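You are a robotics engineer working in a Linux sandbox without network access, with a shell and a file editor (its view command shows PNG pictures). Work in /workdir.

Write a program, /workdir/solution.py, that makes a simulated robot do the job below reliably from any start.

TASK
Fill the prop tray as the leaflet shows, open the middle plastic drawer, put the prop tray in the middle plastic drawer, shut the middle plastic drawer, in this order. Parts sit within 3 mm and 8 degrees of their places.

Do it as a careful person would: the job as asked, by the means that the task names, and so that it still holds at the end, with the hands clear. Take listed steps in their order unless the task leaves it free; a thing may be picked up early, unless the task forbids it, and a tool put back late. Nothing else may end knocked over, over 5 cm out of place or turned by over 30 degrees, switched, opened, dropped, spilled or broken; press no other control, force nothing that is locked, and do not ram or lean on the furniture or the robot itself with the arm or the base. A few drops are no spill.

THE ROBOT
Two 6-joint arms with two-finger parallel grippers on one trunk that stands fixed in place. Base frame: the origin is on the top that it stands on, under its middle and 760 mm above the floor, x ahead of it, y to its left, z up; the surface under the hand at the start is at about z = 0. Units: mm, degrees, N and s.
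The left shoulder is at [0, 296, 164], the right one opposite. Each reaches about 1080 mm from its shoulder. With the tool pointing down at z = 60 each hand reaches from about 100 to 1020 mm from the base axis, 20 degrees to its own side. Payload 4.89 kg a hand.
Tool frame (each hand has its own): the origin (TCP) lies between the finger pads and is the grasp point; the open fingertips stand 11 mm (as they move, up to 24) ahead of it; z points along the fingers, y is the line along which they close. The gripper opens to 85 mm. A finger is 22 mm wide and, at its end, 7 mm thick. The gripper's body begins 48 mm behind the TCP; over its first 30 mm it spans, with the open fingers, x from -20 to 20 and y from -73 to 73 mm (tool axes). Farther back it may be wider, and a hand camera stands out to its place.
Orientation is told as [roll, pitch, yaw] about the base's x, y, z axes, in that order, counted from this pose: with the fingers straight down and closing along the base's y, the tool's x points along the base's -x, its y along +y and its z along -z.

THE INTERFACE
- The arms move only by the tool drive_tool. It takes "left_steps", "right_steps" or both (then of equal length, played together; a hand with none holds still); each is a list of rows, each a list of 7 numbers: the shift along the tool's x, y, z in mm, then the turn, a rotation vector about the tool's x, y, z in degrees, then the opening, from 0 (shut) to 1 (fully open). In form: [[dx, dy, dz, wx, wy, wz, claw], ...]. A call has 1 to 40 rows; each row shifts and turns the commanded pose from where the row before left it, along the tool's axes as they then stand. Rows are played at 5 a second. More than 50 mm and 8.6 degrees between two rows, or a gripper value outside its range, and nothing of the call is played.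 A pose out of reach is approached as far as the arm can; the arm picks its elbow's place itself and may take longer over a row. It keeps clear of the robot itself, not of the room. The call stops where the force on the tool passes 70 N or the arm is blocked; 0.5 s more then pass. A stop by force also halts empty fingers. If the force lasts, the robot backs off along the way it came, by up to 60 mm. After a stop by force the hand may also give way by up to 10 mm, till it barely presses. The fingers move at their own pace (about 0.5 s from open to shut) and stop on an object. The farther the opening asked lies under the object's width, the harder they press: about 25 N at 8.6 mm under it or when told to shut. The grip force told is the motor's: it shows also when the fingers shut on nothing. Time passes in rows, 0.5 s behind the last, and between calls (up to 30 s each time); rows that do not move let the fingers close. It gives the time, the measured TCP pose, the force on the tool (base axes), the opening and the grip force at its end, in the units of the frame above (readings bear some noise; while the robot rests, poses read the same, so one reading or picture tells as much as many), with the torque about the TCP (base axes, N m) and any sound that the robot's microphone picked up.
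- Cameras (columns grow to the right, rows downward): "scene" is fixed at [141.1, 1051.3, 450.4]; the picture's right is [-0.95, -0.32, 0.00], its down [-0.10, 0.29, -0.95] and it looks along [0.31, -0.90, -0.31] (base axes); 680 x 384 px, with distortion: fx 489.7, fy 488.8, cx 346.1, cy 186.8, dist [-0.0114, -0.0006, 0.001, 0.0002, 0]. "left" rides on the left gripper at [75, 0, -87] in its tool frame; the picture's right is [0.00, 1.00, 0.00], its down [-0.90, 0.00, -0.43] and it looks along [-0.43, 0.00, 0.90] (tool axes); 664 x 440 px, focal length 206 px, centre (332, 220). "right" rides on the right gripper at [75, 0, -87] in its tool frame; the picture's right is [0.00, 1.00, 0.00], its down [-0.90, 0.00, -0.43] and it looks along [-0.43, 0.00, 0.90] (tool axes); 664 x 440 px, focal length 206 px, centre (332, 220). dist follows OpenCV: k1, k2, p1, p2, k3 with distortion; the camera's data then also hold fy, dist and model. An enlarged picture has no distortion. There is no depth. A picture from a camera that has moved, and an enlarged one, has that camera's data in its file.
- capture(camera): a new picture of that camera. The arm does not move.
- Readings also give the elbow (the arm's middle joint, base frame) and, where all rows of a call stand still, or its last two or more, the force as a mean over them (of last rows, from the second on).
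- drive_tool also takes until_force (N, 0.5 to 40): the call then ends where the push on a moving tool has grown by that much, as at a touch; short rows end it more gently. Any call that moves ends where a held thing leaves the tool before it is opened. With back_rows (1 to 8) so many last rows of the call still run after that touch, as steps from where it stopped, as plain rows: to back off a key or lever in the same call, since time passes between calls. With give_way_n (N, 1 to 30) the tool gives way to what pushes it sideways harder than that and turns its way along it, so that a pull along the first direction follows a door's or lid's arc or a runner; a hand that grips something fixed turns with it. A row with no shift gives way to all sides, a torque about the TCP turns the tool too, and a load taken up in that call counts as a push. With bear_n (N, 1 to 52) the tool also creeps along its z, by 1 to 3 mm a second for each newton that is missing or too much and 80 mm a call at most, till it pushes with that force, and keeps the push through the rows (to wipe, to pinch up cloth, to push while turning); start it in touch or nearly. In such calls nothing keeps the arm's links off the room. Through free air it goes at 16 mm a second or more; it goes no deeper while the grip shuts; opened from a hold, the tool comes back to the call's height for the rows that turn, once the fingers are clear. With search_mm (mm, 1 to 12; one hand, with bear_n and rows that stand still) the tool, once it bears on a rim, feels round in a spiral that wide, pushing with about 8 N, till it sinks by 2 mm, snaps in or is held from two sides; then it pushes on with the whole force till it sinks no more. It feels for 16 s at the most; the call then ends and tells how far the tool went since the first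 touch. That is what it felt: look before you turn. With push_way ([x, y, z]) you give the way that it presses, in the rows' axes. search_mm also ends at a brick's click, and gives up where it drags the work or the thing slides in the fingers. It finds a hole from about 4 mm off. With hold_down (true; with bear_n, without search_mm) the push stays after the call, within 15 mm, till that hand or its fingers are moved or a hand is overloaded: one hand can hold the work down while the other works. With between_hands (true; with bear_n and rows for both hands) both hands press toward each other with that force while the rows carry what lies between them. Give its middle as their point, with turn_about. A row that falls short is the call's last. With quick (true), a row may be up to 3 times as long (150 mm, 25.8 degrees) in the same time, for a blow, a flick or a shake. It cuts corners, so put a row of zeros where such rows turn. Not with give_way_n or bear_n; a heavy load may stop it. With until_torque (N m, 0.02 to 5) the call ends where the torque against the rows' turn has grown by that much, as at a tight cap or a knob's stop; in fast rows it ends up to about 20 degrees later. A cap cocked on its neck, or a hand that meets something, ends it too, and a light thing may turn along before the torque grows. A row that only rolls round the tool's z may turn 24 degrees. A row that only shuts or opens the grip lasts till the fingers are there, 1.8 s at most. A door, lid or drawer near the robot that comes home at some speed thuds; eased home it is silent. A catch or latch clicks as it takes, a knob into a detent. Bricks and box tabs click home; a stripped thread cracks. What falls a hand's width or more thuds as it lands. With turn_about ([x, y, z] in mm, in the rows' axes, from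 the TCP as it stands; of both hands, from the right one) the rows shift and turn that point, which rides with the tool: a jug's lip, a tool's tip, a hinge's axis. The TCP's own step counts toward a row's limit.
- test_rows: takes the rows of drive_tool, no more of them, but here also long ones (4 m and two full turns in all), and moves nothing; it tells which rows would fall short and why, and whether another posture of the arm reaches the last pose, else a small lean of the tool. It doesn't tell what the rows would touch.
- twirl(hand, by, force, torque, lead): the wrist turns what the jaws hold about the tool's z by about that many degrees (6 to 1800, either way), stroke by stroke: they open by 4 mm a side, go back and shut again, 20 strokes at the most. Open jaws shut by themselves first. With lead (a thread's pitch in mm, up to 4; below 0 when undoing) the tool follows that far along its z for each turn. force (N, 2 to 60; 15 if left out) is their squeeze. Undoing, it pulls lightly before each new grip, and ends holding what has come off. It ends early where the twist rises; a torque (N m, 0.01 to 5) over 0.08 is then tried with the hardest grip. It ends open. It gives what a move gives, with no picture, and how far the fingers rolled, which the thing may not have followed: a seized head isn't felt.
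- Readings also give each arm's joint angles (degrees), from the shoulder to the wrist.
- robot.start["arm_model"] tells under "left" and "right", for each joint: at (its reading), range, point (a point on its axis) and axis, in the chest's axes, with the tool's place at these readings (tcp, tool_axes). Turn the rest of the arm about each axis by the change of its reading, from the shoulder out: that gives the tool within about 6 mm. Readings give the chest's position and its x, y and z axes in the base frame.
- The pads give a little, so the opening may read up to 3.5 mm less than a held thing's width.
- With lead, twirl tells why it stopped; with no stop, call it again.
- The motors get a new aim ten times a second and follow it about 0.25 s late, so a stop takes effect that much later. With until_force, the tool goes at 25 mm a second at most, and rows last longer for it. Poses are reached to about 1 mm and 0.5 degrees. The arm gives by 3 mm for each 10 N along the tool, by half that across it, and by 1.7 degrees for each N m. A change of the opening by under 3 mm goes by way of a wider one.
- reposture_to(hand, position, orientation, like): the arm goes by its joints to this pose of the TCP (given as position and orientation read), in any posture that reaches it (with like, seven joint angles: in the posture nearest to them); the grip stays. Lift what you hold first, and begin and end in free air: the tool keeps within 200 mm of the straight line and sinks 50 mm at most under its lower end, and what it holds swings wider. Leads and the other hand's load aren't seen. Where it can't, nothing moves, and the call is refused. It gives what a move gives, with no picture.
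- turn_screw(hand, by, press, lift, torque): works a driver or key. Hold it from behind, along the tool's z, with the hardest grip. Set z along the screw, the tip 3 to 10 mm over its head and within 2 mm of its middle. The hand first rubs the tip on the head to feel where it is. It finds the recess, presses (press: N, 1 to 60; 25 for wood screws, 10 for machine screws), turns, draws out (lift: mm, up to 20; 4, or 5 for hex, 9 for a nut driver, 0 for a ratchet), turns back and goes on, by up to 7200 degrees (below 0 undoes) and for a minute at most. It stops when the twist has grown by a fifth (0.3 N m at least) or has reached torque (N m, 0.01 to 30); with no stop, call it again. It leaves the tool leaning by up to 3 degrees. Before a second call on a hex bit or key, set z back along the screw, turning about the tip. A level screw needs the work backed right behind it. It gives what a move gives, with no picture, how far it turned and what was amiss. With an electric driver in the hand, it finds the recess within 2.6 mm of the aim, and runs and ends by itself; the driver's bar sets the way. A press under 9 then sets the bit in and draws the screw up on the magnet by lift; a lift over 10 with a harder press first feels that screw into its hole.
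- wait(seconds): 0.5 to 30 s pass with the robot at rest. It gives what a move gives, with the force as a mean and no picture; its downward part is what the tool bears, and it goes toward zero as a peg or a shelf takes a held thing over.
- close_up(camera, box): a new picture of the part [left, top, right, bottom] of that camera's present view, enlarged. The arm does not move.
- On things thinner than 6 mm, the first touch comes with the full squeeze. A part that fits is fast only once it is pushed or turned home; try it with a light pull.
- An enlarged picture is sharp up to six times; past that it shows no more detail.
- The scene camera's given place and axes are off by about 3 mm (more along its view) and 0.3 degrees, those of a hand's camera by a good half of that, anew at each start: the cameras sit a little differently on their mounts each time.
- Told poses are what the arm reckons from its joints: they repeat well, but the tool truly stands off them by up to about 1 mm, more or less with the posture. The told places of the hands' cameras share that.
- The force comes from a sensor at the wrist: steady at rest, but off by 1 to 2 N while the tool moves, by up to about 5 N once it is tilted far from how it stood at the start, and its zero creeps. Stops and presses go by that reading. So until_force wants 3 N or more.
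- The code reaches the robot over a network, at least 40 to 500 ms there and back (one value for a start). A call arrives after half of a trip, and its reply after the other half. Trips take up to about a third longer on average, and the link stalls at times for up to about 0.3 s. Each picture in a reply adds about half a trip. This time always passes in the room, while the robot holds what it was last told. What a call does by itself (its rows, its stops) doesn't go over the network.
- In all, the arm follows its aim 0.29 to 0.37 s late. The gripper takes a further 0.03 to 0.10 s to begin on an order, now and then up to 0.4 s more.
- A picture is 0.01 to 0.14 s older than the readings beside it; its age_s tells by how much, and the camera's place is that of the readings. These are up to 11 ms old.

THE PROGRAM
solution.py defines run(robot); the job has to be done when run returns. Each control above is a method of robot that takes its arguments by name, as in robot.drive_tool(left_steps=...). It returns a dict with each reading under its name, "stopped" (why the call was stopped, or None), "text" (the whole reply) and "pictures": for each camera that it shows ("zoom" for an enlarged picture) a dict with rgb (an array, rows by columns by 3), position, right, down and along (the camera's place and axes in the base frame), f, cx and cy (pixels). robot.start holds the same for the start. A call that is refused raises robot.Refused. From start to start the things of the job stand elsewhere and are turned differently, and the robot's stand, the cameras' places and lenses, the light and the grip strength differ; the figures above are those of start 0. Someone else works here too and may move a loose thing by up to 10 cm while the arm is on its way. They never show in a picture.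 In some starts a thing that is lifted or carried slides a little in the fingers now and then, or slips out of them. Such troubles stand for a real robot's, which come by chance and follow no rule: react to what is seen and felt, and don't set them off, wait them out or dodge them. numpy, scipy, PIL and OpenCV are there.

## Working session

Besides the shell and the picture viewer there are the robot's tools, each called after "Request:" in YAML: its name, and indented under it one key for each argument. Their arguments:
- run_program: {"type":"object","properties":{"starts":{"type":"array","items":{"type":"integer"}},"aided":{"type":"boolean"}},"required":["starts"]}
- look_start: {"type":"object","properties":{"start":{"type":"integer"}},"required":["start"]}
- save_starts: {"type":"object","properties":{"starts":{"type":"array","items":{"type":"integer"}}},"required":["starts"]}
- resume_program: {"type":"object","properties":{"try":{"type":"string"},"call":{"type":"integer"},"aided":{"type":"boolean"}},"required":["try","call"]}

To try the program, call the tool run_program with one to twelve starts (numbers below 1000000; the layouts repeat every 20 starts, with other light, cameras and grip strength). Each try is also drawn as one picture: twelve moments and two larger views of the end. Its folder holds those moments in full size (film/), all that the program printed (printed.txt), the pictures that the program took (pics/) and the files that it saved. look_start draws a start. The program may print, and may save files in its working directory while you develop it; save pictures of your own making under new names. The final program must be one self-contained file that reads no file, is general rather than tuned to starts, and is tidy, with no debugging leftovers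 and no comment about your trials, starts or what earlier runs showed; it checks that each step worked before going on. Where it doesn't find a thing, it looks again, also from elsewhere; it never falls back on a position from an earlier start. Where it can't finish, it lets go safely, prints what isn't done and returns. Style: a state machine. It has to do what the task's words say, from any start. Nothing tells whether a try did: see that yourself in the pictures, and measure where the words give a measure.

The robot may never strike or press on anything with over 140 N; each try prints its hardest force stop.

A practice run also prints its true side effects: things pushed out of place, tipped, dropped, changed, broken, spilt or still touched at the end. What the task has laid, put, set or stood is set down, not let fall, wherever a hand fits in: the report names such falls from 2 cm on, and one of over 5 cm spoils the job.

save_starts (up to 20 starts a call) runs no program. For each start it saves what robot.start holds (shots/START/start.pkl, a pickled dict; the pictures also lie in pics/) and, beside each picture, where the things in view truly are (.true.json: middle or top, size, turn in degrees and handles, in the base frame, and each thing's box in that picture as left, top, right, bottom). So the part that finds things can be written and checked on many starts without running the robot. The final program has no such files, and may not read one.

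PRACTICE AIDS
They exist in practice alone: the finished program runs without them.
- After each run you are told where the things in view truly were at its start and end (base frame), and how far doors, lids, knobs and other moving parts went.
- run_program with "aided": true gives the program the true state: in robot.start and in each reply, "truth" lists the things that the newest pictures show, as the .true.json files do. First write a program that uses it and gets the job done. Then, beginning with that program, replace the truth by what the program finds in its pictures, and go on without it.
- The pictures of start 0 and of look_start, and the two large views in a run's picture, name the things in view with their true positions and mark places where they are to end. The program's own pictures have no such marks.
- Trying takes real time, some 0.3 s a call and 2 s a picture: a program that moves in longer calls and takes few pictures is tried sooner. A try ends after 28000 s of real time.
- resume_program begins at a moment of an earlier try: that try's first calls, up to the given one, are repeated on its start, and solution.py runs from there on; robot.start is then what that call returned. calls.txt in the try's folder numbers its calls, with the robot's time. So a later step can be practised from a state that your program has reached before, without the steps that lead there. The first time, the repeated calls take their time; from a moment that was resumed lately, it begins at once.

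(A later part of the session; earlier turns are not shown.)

Request:
run_program:
  starts: [2010,2011,2012,2013,2014,2015,2016,2017,2018,2019]

```text
start 2010: the program ran to its end; ended at 650 s after 296 calls; force stops 0; side effects: none; picture: runs/058_start2010/film.png
truly, at the start (base frame, mm): prop tray middle [302.0, -11.0, 28.0], turned 80.0 degrees; long divider middle [450.0, 14.0, 22.0], turned -88.0 degrees; long divider middle [495.0, 15.0, 22.0], turned -88.0 degrees; short divider middle [540.0, 16.0, 22.0], turned -88.0 degrees; toy carrot middle [378.0, -548.0, 20.0], turned 7.0 degrees; toy eggplant middle [377.0, -227.0, 16.0], turned 148.0 degrees; toy pepper middle [606.0, -292.0, 22.0], turned -115.0 degrees; toy lemon middle [511.0, -558.0, 25.0], turned -157.0 degrees; flat wooden bar middle [704.0, -5.0, 8.0], turned -13.0 degrees; coffee pod middle [468.0, -428.0, 22.0], turned 100.0 degrees; toy carrot middle [388.0, 189.0, 20.0], turned 101.0 degrees; toy eggplant middle [489.0, 183.0, 16.0], turned 18.0 degrees; toy lemon middle [278.0, 196.0, 25.0], turned 99.0 degrees; coffee pod middle [300.0, 378.0, 22.0], turned -159.0 degrees; middle plastic drawer middle [795.0, -481.0, 136.0], slid to 0.0 (shut 0.0, open 210.0); middle plastic drawer inside top [767.0, -442.0, 122.0], turned -144.0 degrees
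truly, at the end (base frame, mm): prop tray middle [766.0, -442.0, 150.0], turned -144.0 degrees; long divider middle [781.0, -394.0, 136.0], turned 36.0 degrees; long divider middle [815.0, -441.0, 136.0], turned 36.0 degrees; short divider middle [697.0, -457.0, 136.0], turned 36.0 degrees; toy carrot middle [378.0, -548.0, 20.0], turned 7.0 degrees; toy eggplant middle [797.0, -417.0, 142.0], turned -144.0 degrees; toy pepper middle [833.0, -463.0, 149.0], turned -143.0 degrees; toy lemon middle [681.0, -433.0, 152.0], turned 36.0 degrees; flat wooden bar middle [715.0, -480.0, 134.0], turned 36.0 degrees; coffee pod middle [748.0, -526.0, 149.0], turned -140.0 degrees; toy carrot middle [764.0, -371.0, 146.0], turned -144.0 degrees; toy eggplant middle [489.0, 183.0, 16.0], turned 18.0 degrees; toy lemon middle [278.0, 196.0, 25.0], turned 99.0 degrees; coffee pod middle [300.0, 378.0, 22.0], turned -159.0 degrees; middle plastic drawer middle [795.0, -481.0, 136.0], slid to -0.0 (shut 0.0, open 210.0); middle plastic drawer inside top [767.0, -443.0, 122.0], turned -144.0 degrees
truly, parts that move: middle plastic drawer slides from 0 (shut) to 210 (open) mm: 0 at the start, 0 to 203.7 on the way, -0 at the end
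PLACE: stopped in row 15 (right hand): the held thing left the tool
The job is done.

start 2011: the program ran to its end; ended at 1059 s after 618 calls; force stops 0; side effects: none; picture: runs/058_start2011/film.png
truly, at the start (base frame, mm): prop tray middle [279.0, -20.0, 28.0], turned -92.0 degrees; long divider middle [478.0, 64.0, 22.0], turned -96.0 degrees; long divider middle [523.0, 60.0, 22.0], turned -96.0 degrees; short divider middle [568.0, 55.0, 22.0], turned -96.0 degrees; toy carrot middle [254.0, -210.0, 20.0], turned -7.0 degrees; toy eggplant middle [246.0, -356.0, 16.0], turned 76.0 degrees; toy pepper middle [601.0, -340.0, 22.0], turned -109.0 degrees; toy lemon middle [335.0, -407.0, 25.0], turned 142.0 degrees; flat wooden bar middle [691.0, -332.0, 8.0], turned 40.0 degrees; coffee pod middle [528.0, -510.0, 22.0], turned -25.0 degrees; toy carrot middle [457.0, 193.0, 20.0], turned 168.0 degrees; toy eggplant middle [310.0, 168.0, 16.0], turned 111.0 degrees; toy lemon middle [471.0, 348.0, 25.0], turned -174.0 degrees; coffee pod middle [247.0, 280.0, 22.0], turned 103.0 degrees; middle plastic drawer middle [787.0, -511.0, 136.0], slid to 0.0 (shut 0.0, open 210.0); middle plastic drawer inside top [762.0, -470.0, 122.0], turned -148.0 degrees
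truly, at the end (base frame, mm): prop tray middle [279.0, -20.0, 28.0], turned -92.0 degrees; long divider middle [478.0, 64.0, 22.0], turned -96.0 degrees; long divider middle [523.0, 60.0, 22.0], turned -96.0 degrees; short divider middle [568.0, 55.0, 22.0], turned -96.0 degrees; toy carrot middle [254.0, -210.0, 20.0], turned -7.0 degrees; toy eggplant middle [246.0, -356.0, 16.0], turned 76.0 degrees; toy pepper middle [601.0, -340.0, 22.0], turned -109.0 degrees; toy lemon middle [335.0, -407.0, 25.0], turned 142.0 degrees; flat wooden bar middle [691.0, -332.0, 8.0], turned 40.0 degrees; coffee pod middle [528.0, -510.0, 22.0], turned -25.0 degrees; toy carrot middle [457.0, 193.0, 20.0], turned 168.0 degrees; toy eggplant middle [310.0, 168.0, 16.0], turned 111.0 degrees; toy lemon middle [471.0, 348.0, 25.0], turned -174.0 degrees; coffee pod middle [247.0, 280.0, 22.0], turned 103.0 degrees; middle plastic drawer middle [787.0, -511.0, 136.0], slid to 0.0 (shut 0.0, open 210.0); middle plastic drawer inside top [762.0, -470.0, 122.0], turned -148.0 degrees
truly, parts that move: middle plastic drawer slides from 0 (shut) to 210 (open) mm: 0 at the start, 0 to 0 on the way, 0 at the end
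SURVEY: the rack, the tray or the cabinet is not to be seen
SURVEY: the rack, the tray or the cabinet is not to be seen
SURVEY: the rack, the tray or the cabinet is not to be seen
SURVEY: the rack, the tray or the cabinet is not to be seen
SURVEY: the rack, the tray or the cabinet is not to be seen
SURVEY: the rack, the tray or the cabinet is not to be seen
SURVEY: the rack, the tray or the cabinet is not to be seen
SURVEY: the rack, the tray or the cabinet is not to be seen
SURVEY: the rack, the tray or the cabinet is not to be seen
SURVEY: the rack, the tray or the cabinet is not to be seen
SURVEY: the rack, the tray or the cabinet is not to be seen
SURVEY: the rack, the tray or the cabinet is not to be seen
SURVEY: the rack, the tray or the cabinet is not to be seen
SURVEY: the rack, the tray or the cabinet is not to be seen
SURVEY: the rack, the tray or the cabinet is not to be seen
SURVEY: the rack, the tray or the cabinet is not to be seen
SURVEY: the rack, the tray or the cabinet is not to be seen
SURVEY: the rack, the tray or the cabinet is not to be seen
SURVEY: the rack, the tray or the cabinet is not to be seen
SURVEY: the rack, the tray or the cabinet is not to be seen
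SURVEY: the rack, the tray or the cabinet is not to be seen
SURVEY: the rack, the tray or the cabinet is not to be seen
SURVEY: the rack, the tray or the cabinet is not to be seen
SURVEY: the rack, the tray or the cabinet is not to be seen
SURVEY: the rack, the tray or the cabinet is not to be seen
SURVEY: the rack, the tray or the cabinet is not to be seen
SURVEY: the rack, the tray or the cabinet is not to be seen
SURVEY: the rack, the tray or the cabinet is not to be seen
SURVEY: the rack, the tray or the cabinet is not to be seen
SURVEY: the rack, the tray or the cabinet is not to be seen
SURVEY: the rack, the tray or the cabinet is not to be seen
Not done: the long divider is not in its place; the long divider is not in its place; the short divider is not in its place; the eggplant is not in its place; the pepper is not in its place; the carrot is not in its place; the wooden bar is not in its place; the coffee pod is not in its place; the lemon is not in its place; the tray is not in the drawer

start 2012: the program ran to its end; ended at 913 s after 360 calls; force stops 0; side effects: none; picture: runs/058_start2012/film.png
truly, at the start (base frame, mm): prop tray middle [203.0, -91.0, 28.0], turned -132.0 degrees; long divider middle [435.0, -10.0, 22.0], turned -91.0 degrees; long divider middle [480.0, -11.0, 22.0], turned -91.0 degrees; short divider middle [525.0, -11.0, 22.0], turned -91.0 degrees; toy carrot middle [296.0, -372.0, 20.0], turned -12.0 degrees; toy eggplant middle [214.0, -474.0, 16.0], turned 57.0 degrees; toy pepper middle [537.0, -382.0, 22.0], turned -110.0 degrees; toy lemon middle [473.0, -569.0, 25.0], turned 34.0 degrees; flat wooden bar middle [650.0, -392.0, 8.0], turned 5.0 degrees; coffee pod middle [342.0, -480.0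, 22.0], turned -53.0 degrees; toy carrot middle [217.0, 201.0, 20.0], turned -159.0 degrees; toy eggplant middle [425.0, 295.0, 16.0], turned -176.0 degrees; toy lemon middle [295.0, 299.0, 25.0], turned 64.0 degrees; coffee pod middle [418.0, 129.0, 22.0], turned 89.0 degrees; middle plastic drawer middle [742.0, -487.0, 136.0], slid to 0.0 (shut 0.0, open 210.0); recorder cable plug middle [34.0, -739.0, 79.0], turned -90.0 degrees
truly, at the end (base frame, mm): prop tray middle [709.0, -456.0, 150.0], turned -129.0 degrees; long divider middle [713.0, -406.0, 136.0], turned -129.0 degrees; long divider middle [757.0, -443.0, 136.0], turned -129.0 degrees; short divider middle [646.0, -487.0, 136.0], turned -129.0 degrees; toy carrot middle [296.0, -372.0, 20.0], turned -12.0 degrees; toy eggplant middle [214.0, -474.0, 16.0], turned 57.0 degrees; toy pepper middle [779.0, -461.0, 149.0], turned -130.0 degrees; toy lemon middle [473.0, -569.0, 25.0], turned 34.0 degrees; flat wooden bar middle [669.0, -505.0, 134.0], turned -130.0 degrees; coffee pod middle [342.0, -480.0, 22.0], turned -53.0 degrees; toy carrot middle [691.0, -387.0, 146.0], turned -130.0 degrees; toy eggplant middle [735.0, -424.0, 142.0], turned -130.0 degrees; toy lemon middle [624.0, -469.0, 152.0], turned 50.0 degrees; coffee pod middle [714.0, -543.0, 149.0], turned -34.0 degrees; middle plastic drawer middle [747.0, -488.0, 136.0], slid to -0.0 (shut 0.0, open 210.0); middle plastic drawer inside top [710.0, -457.0, 122.0], turned -130.0 degrees
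truly, parts that move: middle plastic drawer slides from 0 (shut) to 210 (open) mm: 0 at the start, 0 to 203.4 on the way, -0 at the end; top plastic drawer slides from 0 (shut) to 210 (open) mm: 0 at the start, 0 to 0 on the way, 0 at the end
PICK: no wooden bar is in sight and in reach
The job is done.

start 2013: the program ran to its end; ended at 629 s after 315 calls; force stops 0; side effects: none; picture: runs/058_start2013/film.png
truly, at the start (base frame, mm): prop tray middle [292.0, 12.0, 28.0], turned -77.0 degrees; long divider middle [457.0, 72.0, 22.0], turned -88.0 degrees; long divider middle [502.0, 73.0, 22.0], turned -88.0 degrees; short divider middle [547.0, 75.0, 22.0], turned -88.0 degrees; toy carrot middle [251.0, -402.0, 20.0], turned -12.0 degrees; toy eggplant middle [269.0, -196.0, 16.0], turned -11.0 degrees; toy pepper middle [584.0, -300.0, 22.0], turned -95.0 degrees; toy lemon middle [355.0, -452.0, 25.0], turned 92.0 degrees; flat wooden bar middle [677.0, -235.0, 8.0], turned -135.0 degrees; coffee pod middle [476.0, -521.0, 22.0], turned 102.0 degrees; toy carrot middle [469.0, 357.0, 20.0], turned -172.0 degrees; toy eggplant middle [272.0, 220.0, 16.0], turned 24.0 degrees; toy lemon middle [375.0, 500.0, 25.0], turned -32.0 degrees; coffee pod middle [353.0, 318.0, 22.0], turned 66.0 degrees; middle plastic drawer middle [721.0, -554.0, 136.0], slid to 0.0 (shut 0.0, open 210.0); middle plastic drawer inside top [703.0, -509.0, 122.0], turned -158.0 degrees
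truly, at the end (base frame, mm): prop tray middle [703.0, -508.0, 150.0], turned -158.0 degrees; long divider middle [730.0, -466.0, 136.0], turned -158.0 degrees; long divider middle [753.0, -519.0, 136.0], turned -158.0 degrees; short divider middle [633.0, -506.0, 136.0], turned -158.0 degrees; toy carrot middle [251.0, -402.0, 20.0], turned -12.0 degrees; toy eggplant middle [741.0, -493.0, 142.0], turned -158.0 degrees; toy pepper middle [763.0, -546.0, 149.0], turned -158.0 degrees; toy lemon middle [622.0, -480.0, 152.0], turned 23.0 degrees; flat wooden bar middle [645.0, -532.0, 134.0], turned -159.0 degrees; coffee pod middle [476.0, -521.0, 22.0], turned 102.0 degrees; toy carrot middle [719.0, -439.0, 146.0], turned -159.0 degrees; toy eggplant middle [272.0, 220.0, 16.0], turned 24.0 degrees; toy lemon middle [375.0, 500.0, 25.0], turned -32.0 degrees; coffee pod middle [667.0, -586.0, 149.0], turned 57.0 degrees; middle plastic drawer middle [721.0, -555.0, 136.0], slid to -0.0 (shut 0.0, open 210.0); middle plastic drawer inside top [703.0, -511.0, 122.0], turned -158.0 degrees
truly, parts that move: middle plastic drawer slides from 0 (shut) to 210 (open) mm: 0 at the start, 0 to 204.5 on the way, -0 at the end; top plastic drawer slides from 0 (shut) to 210 (open) mm: 0.2 at the start, 0.2 to 0.2 on the way, 0.2 at the end
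PLACE: the divider does not find its slot
The job is done.

start 2014: the program ran to its end; ended at 666 s after 308 calls; force stops 0; side effects: none; picture: runs/058_start2014/film.png
truly, at the start (base frame, mm): prop tray middle [252.0, -18.0, 28.0], turned 37.0 degrees; long divider middle [460.0, 81.0, 22.0], turned -109.0 degrees; long divider middle [503.0, 67.0, 22.0], turned -109.0 degrees; short divider middle [545.0, 52.0, 22.0], turned -109.0 degrees; toy carrot middle [356.0, -426.0, 20.0], turned 81.0 degrees; toy eggplant middle [252.0, -226.0, 16.0], turned -159.0 degrees; toy pepper middle [614.0, -199.0, 22.0], turned 149.0 degrees; toy lemon middle [446.0, -481.0, 25.0], turned 31.0 degrees; flat wooden bar middle [574.0, -368.0, 8.0], turned -54.0 degrees; coffee pod middle [320.0, -311.0, 22.0], turned 152.0 degrees; toy carrot middle [327.0, 330.0, 20.0], turned 115.0 degrees; toy eggplant middle [261.0, 205.0, 16.0], turned 134.0 degrees; toy lemon middle [475.0, 217.0, 25.0], turned -150.0 degrees; coffee pod middle [408.0, 370.0, 22.0], turned -3.0 degrees; middle plastic drawer middle [802.0, -483.0, 136.0], slid to 0.0 (shut 0.0, open 210.0); middle plastic drawer inside top [761.0, -458.0, 122.0], turned -122.0 degrees
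truly, at the end (base frame, mm): prop tray middle [760.0, -458.0, 150.0], turned -122.0 degrees; long divider middle [757.0, -408.0, 136.0], turned 58.0 degrees; long divider middle [806.0, -438.0, 136.0], turned 58.0 degrees; short divider middle [701.0, -497.0, 136.0], turned 58.0 degrees; toy carrot middle [733.0, -392.0, 146.0], turned -122.0 degrees; toy eggplant middle [252.0, -226.0, 16.0], turned -159.0 degrees; toy pepper middle [830.0, -454.0, 149.0], turned -122.0 degrees; toy lemon middle [446.0, -481.0, 25.0], turned 31.0 degrees; flat wooden bar middle [726.0, -512.0, 134.0], turned -122.0 degrees; coffee pod middle [776.0, -543.0, 149.0], turned 26.0 degrees; toy carrot middle [327.0, 330.0, 20.0], turned 115.0 degrees; toy eggplant middle [782.0, -423.0, 142.0], turned -122.0 degrees; toy lemon middle [679.0, -481.0, 152.0], turned 57.0 degrees; coffee pod middle [408.0, 370.0, 22.0], turned -3.0 degrees; middle plastic drawer middle [803.0, -483.0, 136.0], slid to -0.0 (shut 0.0, open 210.0); middle plastic drawer inside top [762.0, -458.0, 122.0], turned -122.0 degrees
truly, parts that move: middle plastic drawer slides from 0 (shut) to 210 (open) mm: 0 at the start, 0 to 202.8 on the way, -0 at the end
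PICK: the coffee pod is not where it was
The job is done.

start 2015: the program ran to its end; ended at 522 s after 262 calls; force stops 0; side effects: none; picture: runs/058_start2015/film.png
truly, at the start (base frame, mm): prop tray middle [290.0, 10.0, 28.0], turned -90.0 degrees; long divider middle [417.0, 61.0, 22.0], turned -89.0 degrees; long divider middle [462.0, 62.0, 22.0], turned -89.0 degrees; short divider middle [507.0, 62.0, 22.0], turned -89.0 degrees; toy carrot middle [322.0, -243.0, 20.0], turned 65.0 degrees; toy eggplant middle [213.0, -154.0, 16.0], turned 157.0 degrees; toy pepper middle [440.0, -419.0, 22.0], turned 160.0 degrees; toy lemon middle [315.0, -402.0, 25.0], turned 54.0 degrees; flat wooden bar middle [556.0, -168.0, 8.0], turned 164.0 degrees; toy carrot middle [407.0, 268.0, 20.0], turned 176.0 degrees; toy eggplant middle [239.0, 177.0, 16.0], turned -132.0 degrees; toy lemon middle [282.0, 315.0, 25.0], turned -87.0 degrees; coffee pod middle [372.0, 471.0, 22.0], turned 112.0 degrees; middle plastic drawer middle [756.0, -485.0, 136.0], slid to 0.0 (shut 0.0, open 210.0); middle plastic drawer inside top [726.0, -448.0, 122.0], turned -141.0 degrees; top plastic drawer middle [756.0, -485.0, 216.0], slid to 0.0 (shut 0.0, open 210.0)
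truly, at the end (base frame, mm): prop tray middle [725.0, -446.0, 150.0], turned -141.0 degrees; long divider middle [738.0, -398.0, 136.0], turned -141.0 degrees; long divider middle [775.0, -442.0, 136.0], turned -141.0 degrees; short divider middle [658.0, -464.0, 136.0], turned -141.0 degrees; toy carrot middle [322.0, -243.0, 20.0], turned 65.0 degrees; toy eggplant middle [213.0, -154.0, 16.0], turned 157.0 degrees; toy pepper middle [795.0, -464.0, 149.0], turned -142.0 degrees; toy lemon middle [639.0, -441.0, 152.0], turned 40.0 degrees; flat wooden bar middle [675.0, -486.0, 134.0], turned 39.0 degrees; coffee pod middle [198.0, -329.0, 22.0], turned -122.0 degrees; toy carrot middle [720.0, -375.0, 146.0], turned -141.0 degrees; toy eggplant middle [757.0, -420.0, 142.0], turned -141.0 degrees; toy lemon middle [282.0, 315.0, 25.0], turned -87.0 degrees; coffee pod middle [711.0, -530.0, 149.0], turned -3.0 degrees; middle plastic drawer middle [757.0, -485.0, 136.0], slid to 0.2 (shut 0.0, open 210.0); middle plastic drawer inside top [726.0, -448.0, 122.0], turned -141.0 degrees
truly, parts that move: middle plastic drawer slides from 0 (shut) to 210 (open) mm: 0 at the start, 0 to 202.3 on the way, 0.2 at the end; top plastic drawer slides from 0 (shut) to 210 (open) mm: 0 at the start, 0 to 0.1 on the way, 0.1 at the end
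The job is done.

start 2016: the program ran to its end; ended at 698 s after 317 calls; force stops 0; side effects: none; picture: runs/058_start2016/film.png
truly, at the start (base frame, mm): prop tray middle [273.0, 33.0, 28.0], turned 112.0 degrees; long divider middle [464.0, 71.0, 22.0], turned -86.0 degrees; long divider middle [509.0, 74.0, 22.0], turned -86.0 degrees; short divider middle [553.0, 76.0, 22.0], turned -86.0 degrees; toy carrot middle [265.0, -420.0, 20.0], turned -137.0 degrees; toy eggplant middle [287.0, -186.0, 16.0], turned 161.0 degrees; toy pepper middle [586.0, -343.0, 22.0], turned -88.0 degrees; toy lemon middle [399.0, -413.0, 25.0], turned 51.0 degrees; flat wooden bar middle [369.0, -309.0, 8.0], turned -3.0 degrees; coffee pod middle [506.0, -486.0, 22.0], turned -95.0 degrees; toy carrot middle [296.0, 332.0, 20.0], turned -31.0 degrees; toy eggplant middle [512.0, 222.0, 16.0], turned -176.0 degrees; toy lemon middle [454.0, 319.0, 25.0], turned 70.0 degrees; coffee pod middle [514.0, 443.0, 22.0], turned -161.0 degrees; middle plastic drawer middle [778.0, -523.0, 136.0], slid to 0.0 (shut 0.0, open 210.0); middle plastic drawer inside top [753.0, -482.0, 122.0], turned -149.0 degrees
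truly, at the end (base frame, mm): prop tray middle [753.0, -482.0, 150.0], turned -149.0 degrees; long divider middle [773.0, -437.0, 136.0], turned 31.0 degrees; long divider middle [802.0, -485.0, 136.0], turned 31.0 degrees; short divider middle [683.0, -490.0, 136.0], turned 31.0 degrees; toy carrot middle [265.0, -420.0, 20.0], turned -137.0 degrees; toy eggplant middle [788.0, -461.0, 142.0], turned -149.0 degrees; toy pepper middle [817.0, -510.0, 149.0], turned -149.0 degrees; toy lemon middle [669.0, -467.0, 152.0], turned 31.0 degrees; flat wooden bar middle [699.0, -515.0, 134.0], turned 30.0 degrees; coffee pod middle [506.0, -486.0, 22.0], turned -95.0 degrees; toy carrot middle [759.0, -412.0, 146.0], turned -149.0 degrees; toy eggplant middle [512.0, 222.0, 16.0], turned -176.0 degrees; toy lemon middle [454.0, 319.0, 25.0], turned 70.0 degrees; coffee pod middle [727.0, -565.0, 149.0], turned -101.0 degrees; middle plastic drawer middle [778.0, -524.0, 136.0], slid to -0.0 (shut 0.0, open 210.0); middle plastic drawer inside top [754.0, -483.0, 122.0], turned -149.0 degrees
truly, parts that move: middle plastic drawer slides from 0 (shut) to 210 (open) mm: 0 at the start, 0 to 203.5 on the way, -0 at the end
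The job is done.

start 2017: the program ran to its end; ended at 581 s after 287 calls; force stops 0; side effects: none; picture: runs/058_start2017/film.png
truly, at the start (base frame, mm): prop tray middle [289.0, -6.0, 28.0], turned -89.0 degrees; long divider middle [456.0, 67.0, 22.0], turned -94.0 degrees; long divider middle [501.0, 64.0, 22.0], turned -94.0 degrees; short divider middle [546.0, 61.0, 22.0], turned -94.0 degrees; toy carrot middle [449.0, -479.0, 20.0], turned -148.0 degrees; toy eggplant middle [350.0, -237.0, 16.0], turned -10.0 degrees; toy pepper middle [618.0, -384.0, 22.0], turned -102.0 degrees; toy lemon middle [268.0, -470.0, 25.0], turned 69.0 degrees; flat wooden bar middle [666.0, -233.0, 8.0], turned 29.0 degrees; coffee pod middle [489.0, -50.0, 22.0], turned -86.0 degrees; toy carrot middle [305.0, 205.0, 20.0], turned -168.0 degrees; toy eggplant middle [473.0, 297.0, 16.0], turned 37.0 degrees; toy lemon middle [344.0, 436.0, 25.0], turned 165.0 degrees; coffee pod middle [329.0, 344.0, 22.0], turned 102.0 degrees; middle plastic drawer middle [802.0, -501.0, 136.0], slid to 0.0 (shut 0.0, open 210.0); middle plastic drawer inside top [765.0, -471.0, 122.0], turned -130.0 degrees
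truly, at the end (base frame, mm): prop tray middle [765.0, -471.0, 150.0], turned -129.0 degrees; long divider middle [769.0, -421.0, 136.0], turned -130.0 degrees; long divider middle [813.0, -457.0, 136.0], turned -130.0 degrees; short divider middle [703.0, -502.0, 136.0], turned -130.0 degrees; toy carrot middle [449.0, -479.0, 20.0], turned -148.0 degrees; toy eggplant middle [350.0, -237.0, 16.0], turned -10.0 degrees; toy pepper middle [836.0, -476.0, 149.0], turned -129.0 degrees; toy lemon middle [268.0, -470.0, 25.0], turned 69.0 degrees; flat wooden bar middle [725.0, -520.0, 134.0], turned 51.0 degrees; coffee pod middle [769.0, -557.0, 149.0], turned -88.0 degrees; toy carrot middle [748.0, -403.0, 146.0], turned -130.0 degrees; toy eggplant middle [792.0, -440.0, 142.0], turned -130.0 degrees; toy lemon middle [681.0, -484.0, 152.0], turned 51.0 degrees; coffee pod middle [329.0, 344.0, 22.0], turned 102.0 degrees; middle plastic drawer middle [803.0, -503.0, 136.0], slid to -0.0 (shut 0.0, open 210.0); middle plastic drawer inside top [766.0, -472.0, 122.0], turned -129.0 degrees
truly, parts that move: middle plastic drawer slides from 0 (shut) to 210 (open) mm: 0 at the start, 0 to 203.7 on the way, -0 at the end
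The job is done.

start 2018: the program ran to its end; ended at 549 s after 268 calls; force stops 0; side effects: none; picture: runs/058_start2018/film.png
truly, at the start (base frame, mm): prop tray middle [291.0, 43.0, 28.0], turned 162.0 degrees; long divider middle [463.0, 77.0, 22.0], turned -88.0 degrees; long divider middle [508.0, 78.0, 22.0], turned -88.0 degrees; short divider middle [553.0, 80.0, 22.0], turned -88.0 degrees; toy carrot middle [350.0, -237.0, 20.0], turned -166.0 degrees; toy eggplant middle [242.0, -142.0, 16.0], turned -37.0 degrees; toy pepper middle [587.0, -242.0, 22.0], turned -90.0 degrees; toy lemon middle [333.0, -425.0, 25.0], turned -75.0 degrees; flat wooden bar middle [724.0, 12.0, 8.0], turned -2.0 degrees; coffee pod middle [466.0, -393.0, 22.0], turned -166.0 degrees; toy carrot middle [527.0, 243.0, 20.0], turned 96.0 degrees; toy eggplant middle [306.0, 319.0, 16.0], turned 155.0 degrees; toy lemon middle [377.0, 411.0, 25.0], turned 16.0 degrees; coffee pod middle [414.0, 331.0, 22.0], turned -154.0 degrees; middle plastic drawer middle [795.0, -506.0, 136.0], slid to 0.0 (shut 0.0, open 210.0); middle plastic drawer inside top [768.0, -466.0, 122.0], turned -146.0 degrees
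truly, at the end (base frame, mm): prop tray middle [766.0, -464.0, 150.0], turned -146.0 degrees; long divider middle [785.0, -418.0, 136.0], turned 34.0 degrees; long divider middle [816.0, -465.0, 136.0], turned 34.0 degrees; short divider middle [697.0, -477.0, 136.0], turned 34.0 degrees; toy carrot middle [350.0, -237.0, 20.0], turned -166.0 degrees; toy eggplant middle [799.0, -442.0, 142.0], turned -146.0 degrees; toy pepper middle [833.0, -490.0, 149.0], turned -145.0 degrees; toy lemon middle [333.0, -425.0, 25.0], turned -75.0 degrees; flat wooden bar middle [714.0, -501.0, 134.0], turned 34.0 degrees; coffee pod middle [466.0, -393.0, 22.0], turned -166.0 degrees; toy carrot middle [770.0, -394.0, 146.0], turned -146.0 degrees; toy eggplant middle [306.0, 319.0, 16.0], turned 155.0 degrees; toy lemon middle [682.0, -453.0, 152.0], turned 33.0 degrees; coffee pod middle [745.0, -547.0, 149.0], turned 171.0 degrees; middle plastic drawer middle [795.0, -506.0, 136.0], slid to 0.8 (shut 0.0, open 210.0); middle plastic drawer inside top [768.0, -466.0, 122.0], turned -146.0 degrees
truly, parts that move: middle plastic drawer slides from 0 (shut) to 210 (open) mm: 0 at the start, 0 to 204.9 on the way, 0.8 at the end
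The job is done.

start 2019: the program ran to its end; ended at 659 s after 305 calls; force stops 0; side effects: none; picture: runs/058_start2019/film.png
truly, at the start (base frame, mm): prop tray middle [313.0, -57.0, 28.0], turned -5.0 degrees; long divider middle [478.0, 26.0, 22.0], turned -93.0 degrees; long divider middle [523.0, 23.0, 22.0], turned -93.0 degrees; short divider middle [568.0, 20.0, 22.0], turned -93.0 degrees; toy carrot middle [428.0, -470.0, 20.0], turned -2.0 degrees; toy eggplant middle [304.0, -347.0, 16.0], turned -23.0 degrees; toy pepper middle [659.0, -359.0, 22.0], turned -139.0 degrees; toy lemon middle [319.0, -483.0, 25.0], turned 102.0 degrees; flat wooden bar middle [708.0, 66.0, 8.0], turned -112.0 degrees; coffee pod middle [587.0, -232.0, 22.0], turned 86.0 degrees; toy carrot middle [424.0, 256.0, 20.0], turned 64.0 degrees; toy eggplant middle [458.0, 141.0, 16.0], turned 167.0 degrees; toy lemon middle [343.0, 131.0, 25.0], turned -87.0 degrees; coffee pod middle [248.0, 116.0, 22.0], turned -10.0 degrees; middle plastic drawer middle [795.0, -528.0, 136.0], slid to 0.0 (shut 0.0, open 210.0); middle plastic drawer inside top [766.0, -491.0, 122.0], turned -142.0 degrees
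truly, at the end (base frame, mm): prop tray middle [765.0, -490.0, 150.0], turned -142.0 degrees; long divider middle [779.0, -442.0, 136.0], turned 38.0 degrees; long divider middle [815.0, -486.0, 136.0], turned -142.0 degrees; short divider middle [697.0, -507.0, 136.0], turned 38.0 degrees; toy carrot middle [761.0, -419.0, 146.0], turned -141.0 degrees; toy eggplant middle [304.0, -347.0, 16.0], turned -23.0 degrees; toy pepper middle [832.0, -509.0, 149.0], turned -141.0 degrees; toy lemon middle [319.0, -483.0, 25.0], turned 102.0 degrees; flat wooden bar middle [714.0, -529.0, 134.0], turned 38.0 degrees; coffee pod middle [750.0, -575.0, 149.0], turned -30.0 degrees; toy carrot middle [424.0, 256.0, 20.0], turned 64.0 degrees; toy eggplant middle [796.0, -465.0, 142.0], turned -141.0 degrees; toy lemon middle [677.0, -483.0, 152.0], turned -142.0 degrees; coffee pod middle [248.0, 116.0, 22.0], turned -10.0 degrees; middle plastic drawer middle [795.0, -529.0, 136.0], slid to -0.0 (shut 0.0, open 210.0); middle plastic drawer inside top [766.0, -491.0, 122.0], turned -142.0 degrees
truly, parts that move: middle plastic drawer slides from 0 (shut) to 210 (open) mm: 0 at the start, 0 to 203.6 on the way, -0 at the end
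PICK: the short divider has slipped out
The job is done.
```

```bash
cd /workdir
python3 chk.py "2010 766 -442 -144; L 781 -394 36; L 815 -441 36; S 697 -457 36; E 797 -417 -144; P 833 -463 -143; M 681 -433 36; B 715 -480 36; O 748 -526 0; C 764 -371 -144" \
"2012 709 -456 -129.5; L 713 -406 -129; L 757 -443 -129; S 646 -487 -129; P 779 -461 -130; B 669 -505 -130; C 691 -387 -130; E 735 -424 -130; M 624 -469 50; O 714 -543 0" \
"2013 703 -508 -158; L 730 -466 -158; L 753 -519 -158; S 633 -506 -158; E 741 -493 -158; P 763 -546 -158; M 622 -480 23; B 645 -532 -159; C 719 -439 -159; O 667 -586 0" \
"2014 760 -458 -122; L 757 -408 58; L 806 -438 58; S 701 -497 58; C 733 -392 -122; P 830 -454 -122; B 726 -512 -122; O 776 -543 0; E 782 -423 -122; M 679 -481 57" \
"2015 725 -446 -141; L 738 -398 -141; L 775 -442 -141; S 658 -464 -141; P 795 -464 -142; M 639 -441 40; B 675 -486 39; C 720 -375 -141; E 757 -420 -141; O 711 -530 0" \
"2016 753 -482 -149; L 773 -437 31; L 802 -485 31; S 683 -490 31; E 788 -461 -149; P 817 -510 -149; M 669 -467 31; B 699 -515 30; C 759 -412 -149; O 727 -565 0" \
"2017 765 -471 -129.5; L 769 -421 -130; L 813 -457 -130; S 703 -502 -130; P 836 -476 -129; B 725 -520 51; O 769 -557 0; C 748 -403 -130; E 792 -440 -130; M 681 -484 51" \
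"2018 766 -464 -146; L 785 -418 34; L 816 -465 34; S 697 -477 34; E 799 -442 -146; P 833 -490 -145; B 714 -501 34; C 770 -394 -146; M 682 -453 33; O 745 -547 0" \
"2019 765 -490 -142; L 779 -442 38; L 815 -486 -142; S 697 -507 38; C 761 -419 -141; P 832 -509 -141; B 714 -529 38; O 750 -575 0; E 796 -465 -141; M 677 -483 -142"
ls runs/058_start2011/pics | grep png | head -20; cat src/25_find.py
```

```text
2010 9 max 2.3 mm 1 deg | L1.4 L1.1 S0.7 E2.3 P1.5 M0.6 B0.9 O0.2 C1.3
2012 9 max 1.6 mm 0 deg | L0.2 L0.4 S0.1 P0.5 B0.8 C0.8 E0.4 M0.3 O1.6
2013 9 max 1.9 mm 1 deg | L0.2 L1.2 S0.7 E0.4 P0.4 M1.4 B1.3 C0.5 O1.9
2014 9 max 1.9 mm 1 deg | L0.3 L0.5 S0.7 C0.7 P0.6 B0.3 O1.1 E0.4 M1.9
2015 9 max 2.1 mm 1 deg | L0.8 L0.6 S0.9 P2.1 M0.5 B0.4 C0.8 E0.2 O1.2
2016 9 max 1.5 mm 1 deg | L0.9 L1.1 S0.4 E0.2 P0.8 M1.5 B0.9 C0.7 O1.0
2017 9 max 1.4 mm 0 deg | L0.2 L0.7 S0.9 P0.5 B0.8 O0.3 C1.4 E1.1 M1.2
2018 9 max 2.3 mm 1 deg | L1.4 L0.1 S1.1 E1.4 P1.4 B1.6 C2.3 M1.6 O0.6
2019 9 max 2.3 mm 1 deg | L0.6 L1.5 S0.3 C0.9 P1.4 B0.7 O0.2 E1.3 M2.3
000_left.png
000_right.png
000_scene.png
005_zoom.png
006_left.png
009_left.png
013_zoom.png
014_right.png
016_right.png
019_right.png
025_left.png
028_left.png
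030_left.png
033_left.png
037_right.png
039_right.png
042_right.png
044_right.png
051_left.png
053_left.png
# ---------------------------------------------------------------- finding things

def mesh(xs, ys):
    return box(xs, ys, (0,)).reshape(len(xs), len(ys), 3)


CELL = 5.0
GRID = mesh(np.arange(40, 1100, CELL), np.arange(-900, 900, CELL))  # the table top


def chart(views, paint, z, grid):
    """A map from above: where the point at height z shows the paint in every view that sees it."""
    shown, seen = np.ones(grid.shape[:2], np.float32), np.zeros(grid.shape[:2], bool)
    for view in views:
        pixels = view.project(grid + z * UP)
        visible = view.sample(view.open, pixels) > 0.99
        shown = np.where(visible, np.minimum(shown, view.sample(view.paint(paint), pixels)), shown)
        seen |= visible
    return np.where(seen, shown, np.float32(0.5))


def frame(xs, ys, z, count=5):
    """Points round a level rectangle."""
    return np.vstack([box(np.linspace(*xs, count), ys, (z,)), box(xs, np.linspace(*ys, count)[1:-1], (z,))])


def scan(views, paint, inside, outside, yaws, grid=GRID, least=0.3):
    """Poses that put the inside points on the paint and the outside points off it, the likeliest first."""
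    probes = [(point, 1 / len(inside)) for point in inside] + [(point, -1 / len(outside)) for point in outside]
    rim, cell, (rows, columns) = 90, length(grid[1, 0] - grid[0, 0]), grid.shape[:2]
    charts = {z: np.pad(chart(views, paint, z, grid), rim) for z in {point[2] for point, _ in probes}}
    found = []
    for yaw in yaws:
        score, spin = np.zeros((rows, columns), np.float32), turn(z=yaw)
        for point, weight in probes:
            i, j = np.round(apply(spin, point)[:2] / cell).astype(int) + rim
            score += weight * charts[point[2]][i:i + rows, j:j + columns]
        best = np.unravel_index(score.argmax(), score.shape)
        found.append((score[best], flat(*grid[best][:2], yaw)))
    return [pose for score, pose in sorted(found, key=lambda item: -item[0]) if score > least]


def best_fit(views, hulls, paint, starts, least, **options):
    """The pose that fits best from any of the starts, or None if its support is under `least`."""
    fits = [fit_outline(views, hulls, paint, start, **options) for start in starts]
    fits = [fit for fit in fits if fit.support >= least and fit.seen > 0.12]
    return max(fits, key=lambda fit: fit.support).pose if fits else None


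def find_cabinet(views):
    inside = box((35, 120), (-122, -60, 0, 60, 122), (40, 160, 270))
    outside = np.vstack([box((-5,), np.linspace(-120, 120, 7), (30,)), box((20,), (-150, 150), (30, 160, 270)),
                         box((70, 120), (-155, 155), (30, 270))])
    starts = scan(views, "white", inside, outside, range(-110, 111, 5))[:3]
    return best_fit(views, CABINET_BODY, "white", starts, 0.35, reach=25)


def find_leaflet(views):
    inside = np.vstack([box((z * 153 / 259,), np.linspace(-200, 200, 7), (z,)) for z in (10, 110, 245)])
    outside = np.vstack([box((z * 153 / 259,), (-235, 235), (z,)) for z in (10, 110, 245)]
                        + [box((-20,), np.linspace(-200, 200, 5), (10, 110))])
    starts = scan(views, "white", inside, outside, range(-90, 91, 5))[:3]
    return best_fit(views, LEAFLET_SHEET, "white", starts, 0.3, reach=25, within=3)


def find_rack(views):
    inside = box(np.linspace(-56, 56, 5), np.linspace(-56, 56, 6), (12,))
    starts = scan(views, "wood", inside, frame((-82, 82), (-78, 78), 12), range(0, 180, 6))[:4]
    return best_fit(views, RACK_BODY, "wood", starts, 0.4, reach=12)


def spine_contrast(views, tray):
    """How plainly the tray's off-centre spine shows where this pose has it."""
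    strip = apply(tray, box(np.arange(13, 34), (-75, -65, -55, -45, 45, 55, 65, 75), (22,))).reshape(21, 8, 3)
    total = 0.0
    for view in views:
        pixels = view.project(strip)
        if view.sample(view.open, pixels).min() > 0.99:
            total += np.median(view.sample(view.shades["blueness"], pixels), axis=1).std()
    return total


def fit_tray(views, start, hidden=(), slack=ON_TABLE):
    """Fit the tray's rim; the foot of its wall is lost in shadow."""
    return fit_outline(views, TRAY_BODY, "coolness", start, slack, 12, hidden, above=TRAY_RIM - 1)


def find_tray(views, known=None):
    """The tray on the table.  Its outline is the same after a half turn: the spine or the known pose decides."""
    starts = scan(views, "thing", frame((-98, 98), (-80, 80), 15, 7), frame((-122, 122), (-104, 104), 15),
                  range(0, 180, 6))[:3]
    tray = best_fit(views, TRAY_BODY, "slate", starts, 0.5 if known is None else 0.28, reach=15)  # toys hide its rim
    if tray is None:
        return None
    both = (tray, tray @ turn(z=180))
    if known is None:
        whole = [view for view in views if view.sample(view.open, view.project(apply(tray, TRAY_BODY[0]))).min() > 0.99]
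        return max(both, key=lambda pose: spine_contrast(whole or views, pose))
    return max(both, key=lambda pose: pose[:3, 0] @ known[:3, 0])


def top_face(kind):
    return (kind.points[kind.points[:, 2] > 0],)


def fit_part(views, kind, start, slack=ON_TABLE, reach=8.0, hidden=()):
    """Fit a divider's bright top face, or a toy's outline; its shadowed foot counts only if little else shows."""
    if kind in STRIPS:
        return fit_outline(views, top_face(kind), "blueness", start, slack, reach, hidden, 0.6)
    if kind is POD:
        fits = [fit_outline(views, kind.hulls, paint, start, (*slack[:5], 0), reach, hidden, 1.2)
                for paint in ("lid", "blueness")]
        return max(fits, key=lambda fit: fit.support)
    fit = fit_outline(views, kind.hulls, kind.paint, start, slack, reach, hidden, 1.2, 4 - kind.size[2] / 2)
    return fit if fit.seen > 0.1 else fit_outline(views, kind.hulls, kind.paint, start, slack, reach, hidden, 2)


def is_cocked(view, kind, level, hidden):
    """Whether a toy's outline is better explained with one end raised than by a level fit."""
    fit = max((fit_part([view], kind, level.pose @ turn(y=pitch), (30, 30, 0, 0, 30, 30), hidden=hidden)
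               for pitch in (0, -20, 20)), key=lambda fit: fit.support)
    return abs(fit.pose[2, 0]) > 0.16 and fit.support > level.support + 0.02


def overlap(view, kind, pose, patch, hidden):
    """How well a pose explains a patch of paint, from 0 to 1; the blurred edge does not count."""
    cover = view.cover(kind.hulls, pose) & view.open & ~hidden
    core, halo = ndimage.binary_erosion(cover, iterations=2), ndimage.binary_dilation(cover)
    return (core & patch).sum() / max(core.sum(), 1) * (halo & patch).sum() / patch.sum()


def find_toys(views, kind, screens):
    """The poses of the toys of a kind that lie on the table; `screens` are hulls that hide or mimic them."""
    found, height = [], kind.size[2] / 2
    for view in views:
        hidden = view.cover(screens, grow=1)
        paint = ndimage.binary_fill_holes(ndimage.binary_closing(view.paint(kind.paint))) & view.open & ~hidden
        _, labels, stats, _ = cv2.connectedComponentsWithStats(paint.astype(np.uint8))
        for label in np.flatnonzero(stats[1:, cv2.CC_STAT_AREA] >= 20) + 1:
            patch = labels == label
            spots = view.lift(np.argwhere(patch)[:, ::-1], height + kind.points[:, 2].mean())[:, :2]
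            middle, area = spots.mean(axis=0), cv2.contourArea(cv2.convexHull(spots.astype(np.float32)))
            if not 0.25 < area / (kind.size[0] * kind.size[1]) < 2.5 or length(middle) > 1100:
                continue
            axis = np.linalg.eigh(np.cov(spots.T))[1][:, 1]
            for extra in {360: (0, 180), 180: (0, 60, 120), 1: (0,)}[kind.period]:
                start = flat(*middle, np.degrees(np.arctan2(axis[1], axis[0])) + extra, height)
                fit = fit_part([view], kind, start, reach=14, hidden=screens)
                merit = fit.support * overlap(view, kind, fit.pose, patch, hidden)
                if merit > 0.5:
                    steepness = (view.pose[2, 3] - height) / apart(view.pose, fit.pose)
                    found.append((merit * steepness * min(fit.seen, 0.5), fit.pose))
    poses = []
    for _, pose in sorted(found, key=lambda item: -item[0]):
        if all(apart(pose, other) > 35 for other in poses):
            poses.append(pose)
    return poses


def fit_divider(views, kind, start, slack=(3, 3, 0, 0, 0, 2), reach=4.0, hidden=()):
    """Fit a divider that stands on edge, beginning at the brightest line near the start."""
    lines = apply(start, box(np.linspace(-0.4, 0.4, 15) * kind.size[0], np.arange(-24, 25) * reach / 12, (10,)))
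    profile = sum(np.median(view.sample(view.shades["blueness"], view.project(lines.reshape(15, -1, 3))), axis=0)
                  for view in views)
    ridge = -ndimage.gaussian_filter1d(profile, 15 / reach, order=2)[12:-12]
    return fit_part(views, kind, start @ shift(y=(ridge.argmax() - 12) * reach / 12), slack, reach, hidden)


def find_dividers(view, rack):
    """The kinds and poses of the dividers that stand in the rack."""
    found = []
    for y in (-45, 0, 45):
        for kind in (LONG, SHORT):
            fit = fit_divider([view], kind, rack @ shift(0, y, 22), reach=6)
            if fit.support > 0.8 and fit.seen > 0.7:
                found.append((kind, fit.pose))
                break
    return found


def is_tray_wall(tray, pose):
    """Whether what looks like a standing divider is one of the tray's own walls."""
    top = apply(inverse(tray) @ pose, box((-20, 20), (0,), (10,)))
    return any(between(top, wall.min(axis=0), wall.max(axis=0) + 5 * UP).all() for wall in TRAY_WALLS)


def find_stray(views, kind, spot, tray, screens, others):
    """The form and pose of a part near a spot, or None.  It may lie on, behind or beside the hulls of `others`."""
    grid, found = mesh(*(np.arange(at - 170, at + 170, 1.5) for at in spot[:2])), []
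    roll = 15 if kind in (*DIVIDERS, BAR) else 0  # that of a round part does not show
    for view in views:
        shown = ndimage.binary_dilation(view.paint(kind.paint), iterations=8)
        view.open &= ~view.cover(screens, grow=1) & (shown | ~view.cover(others, grow=1))
    for form, floor in itertools.product({kind, TOPPLED.get(kind, kind)}, (0, TRAY_FLOOR, RACK_TOP, TRAY_RIM, 32)):
        face = top_face(form)[0] if form in STRIPS else form.points
        middle, (x, y, _) = floor + form.size[2] / 2, np.array(form.size) / 2
        z = middle + face[:, 2].mean()
        inside = box(np.linspace(3 - x, x - 3, 12), {-y // 2 + 1, 0, y // 2}, (z,))
        outside = frame((-x - 4, x + 4), (-y - 4, y + 4), z, 6)
        poses = scan(views, form.paint, inside, outside, range(0, min(form.period, 180), 2), grid, 0.1)
        starts = poses[:2]
        for pose in poses:
            if all(abs(wrap(askew(pose, start), 180)) > 25 for start in starts):
                starts.append(pose)
        for pose, extra in itertools.product(starts, range(0, form.period, 180)):
            level = fit_part(views, form, pose @ flat(0, 0, extra, middle), reach=min(2 * y, 10))
            free = fit_part(views, form, level.pose, (30, 30, 10, roll, 10, 30), min(2 * y, 8))
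            found += [(fit.support * min(1, fit.seen + 0.5) + bonus, form, fit.pose)
                      for fit, bonus in ((level, 0.06), (free, 0))
                      if not (form in DIVIDERS and is_tray_wall(tray, fit.pose))]
    merit, form, pose = max(found, key=lambda item: item[0], default=(0, None, None))
    print("   stray", [(round(m, 2), f.size[2], *np.round(p[:3, 3], 1)) for m, f, p in sorted(found, key=lambda item: -item[0])[:1]])
    return (form, shift(z=max(0, form.size[2] / 2 - pose[2, 3])) @ pose) if merit > 0.6 else None
```

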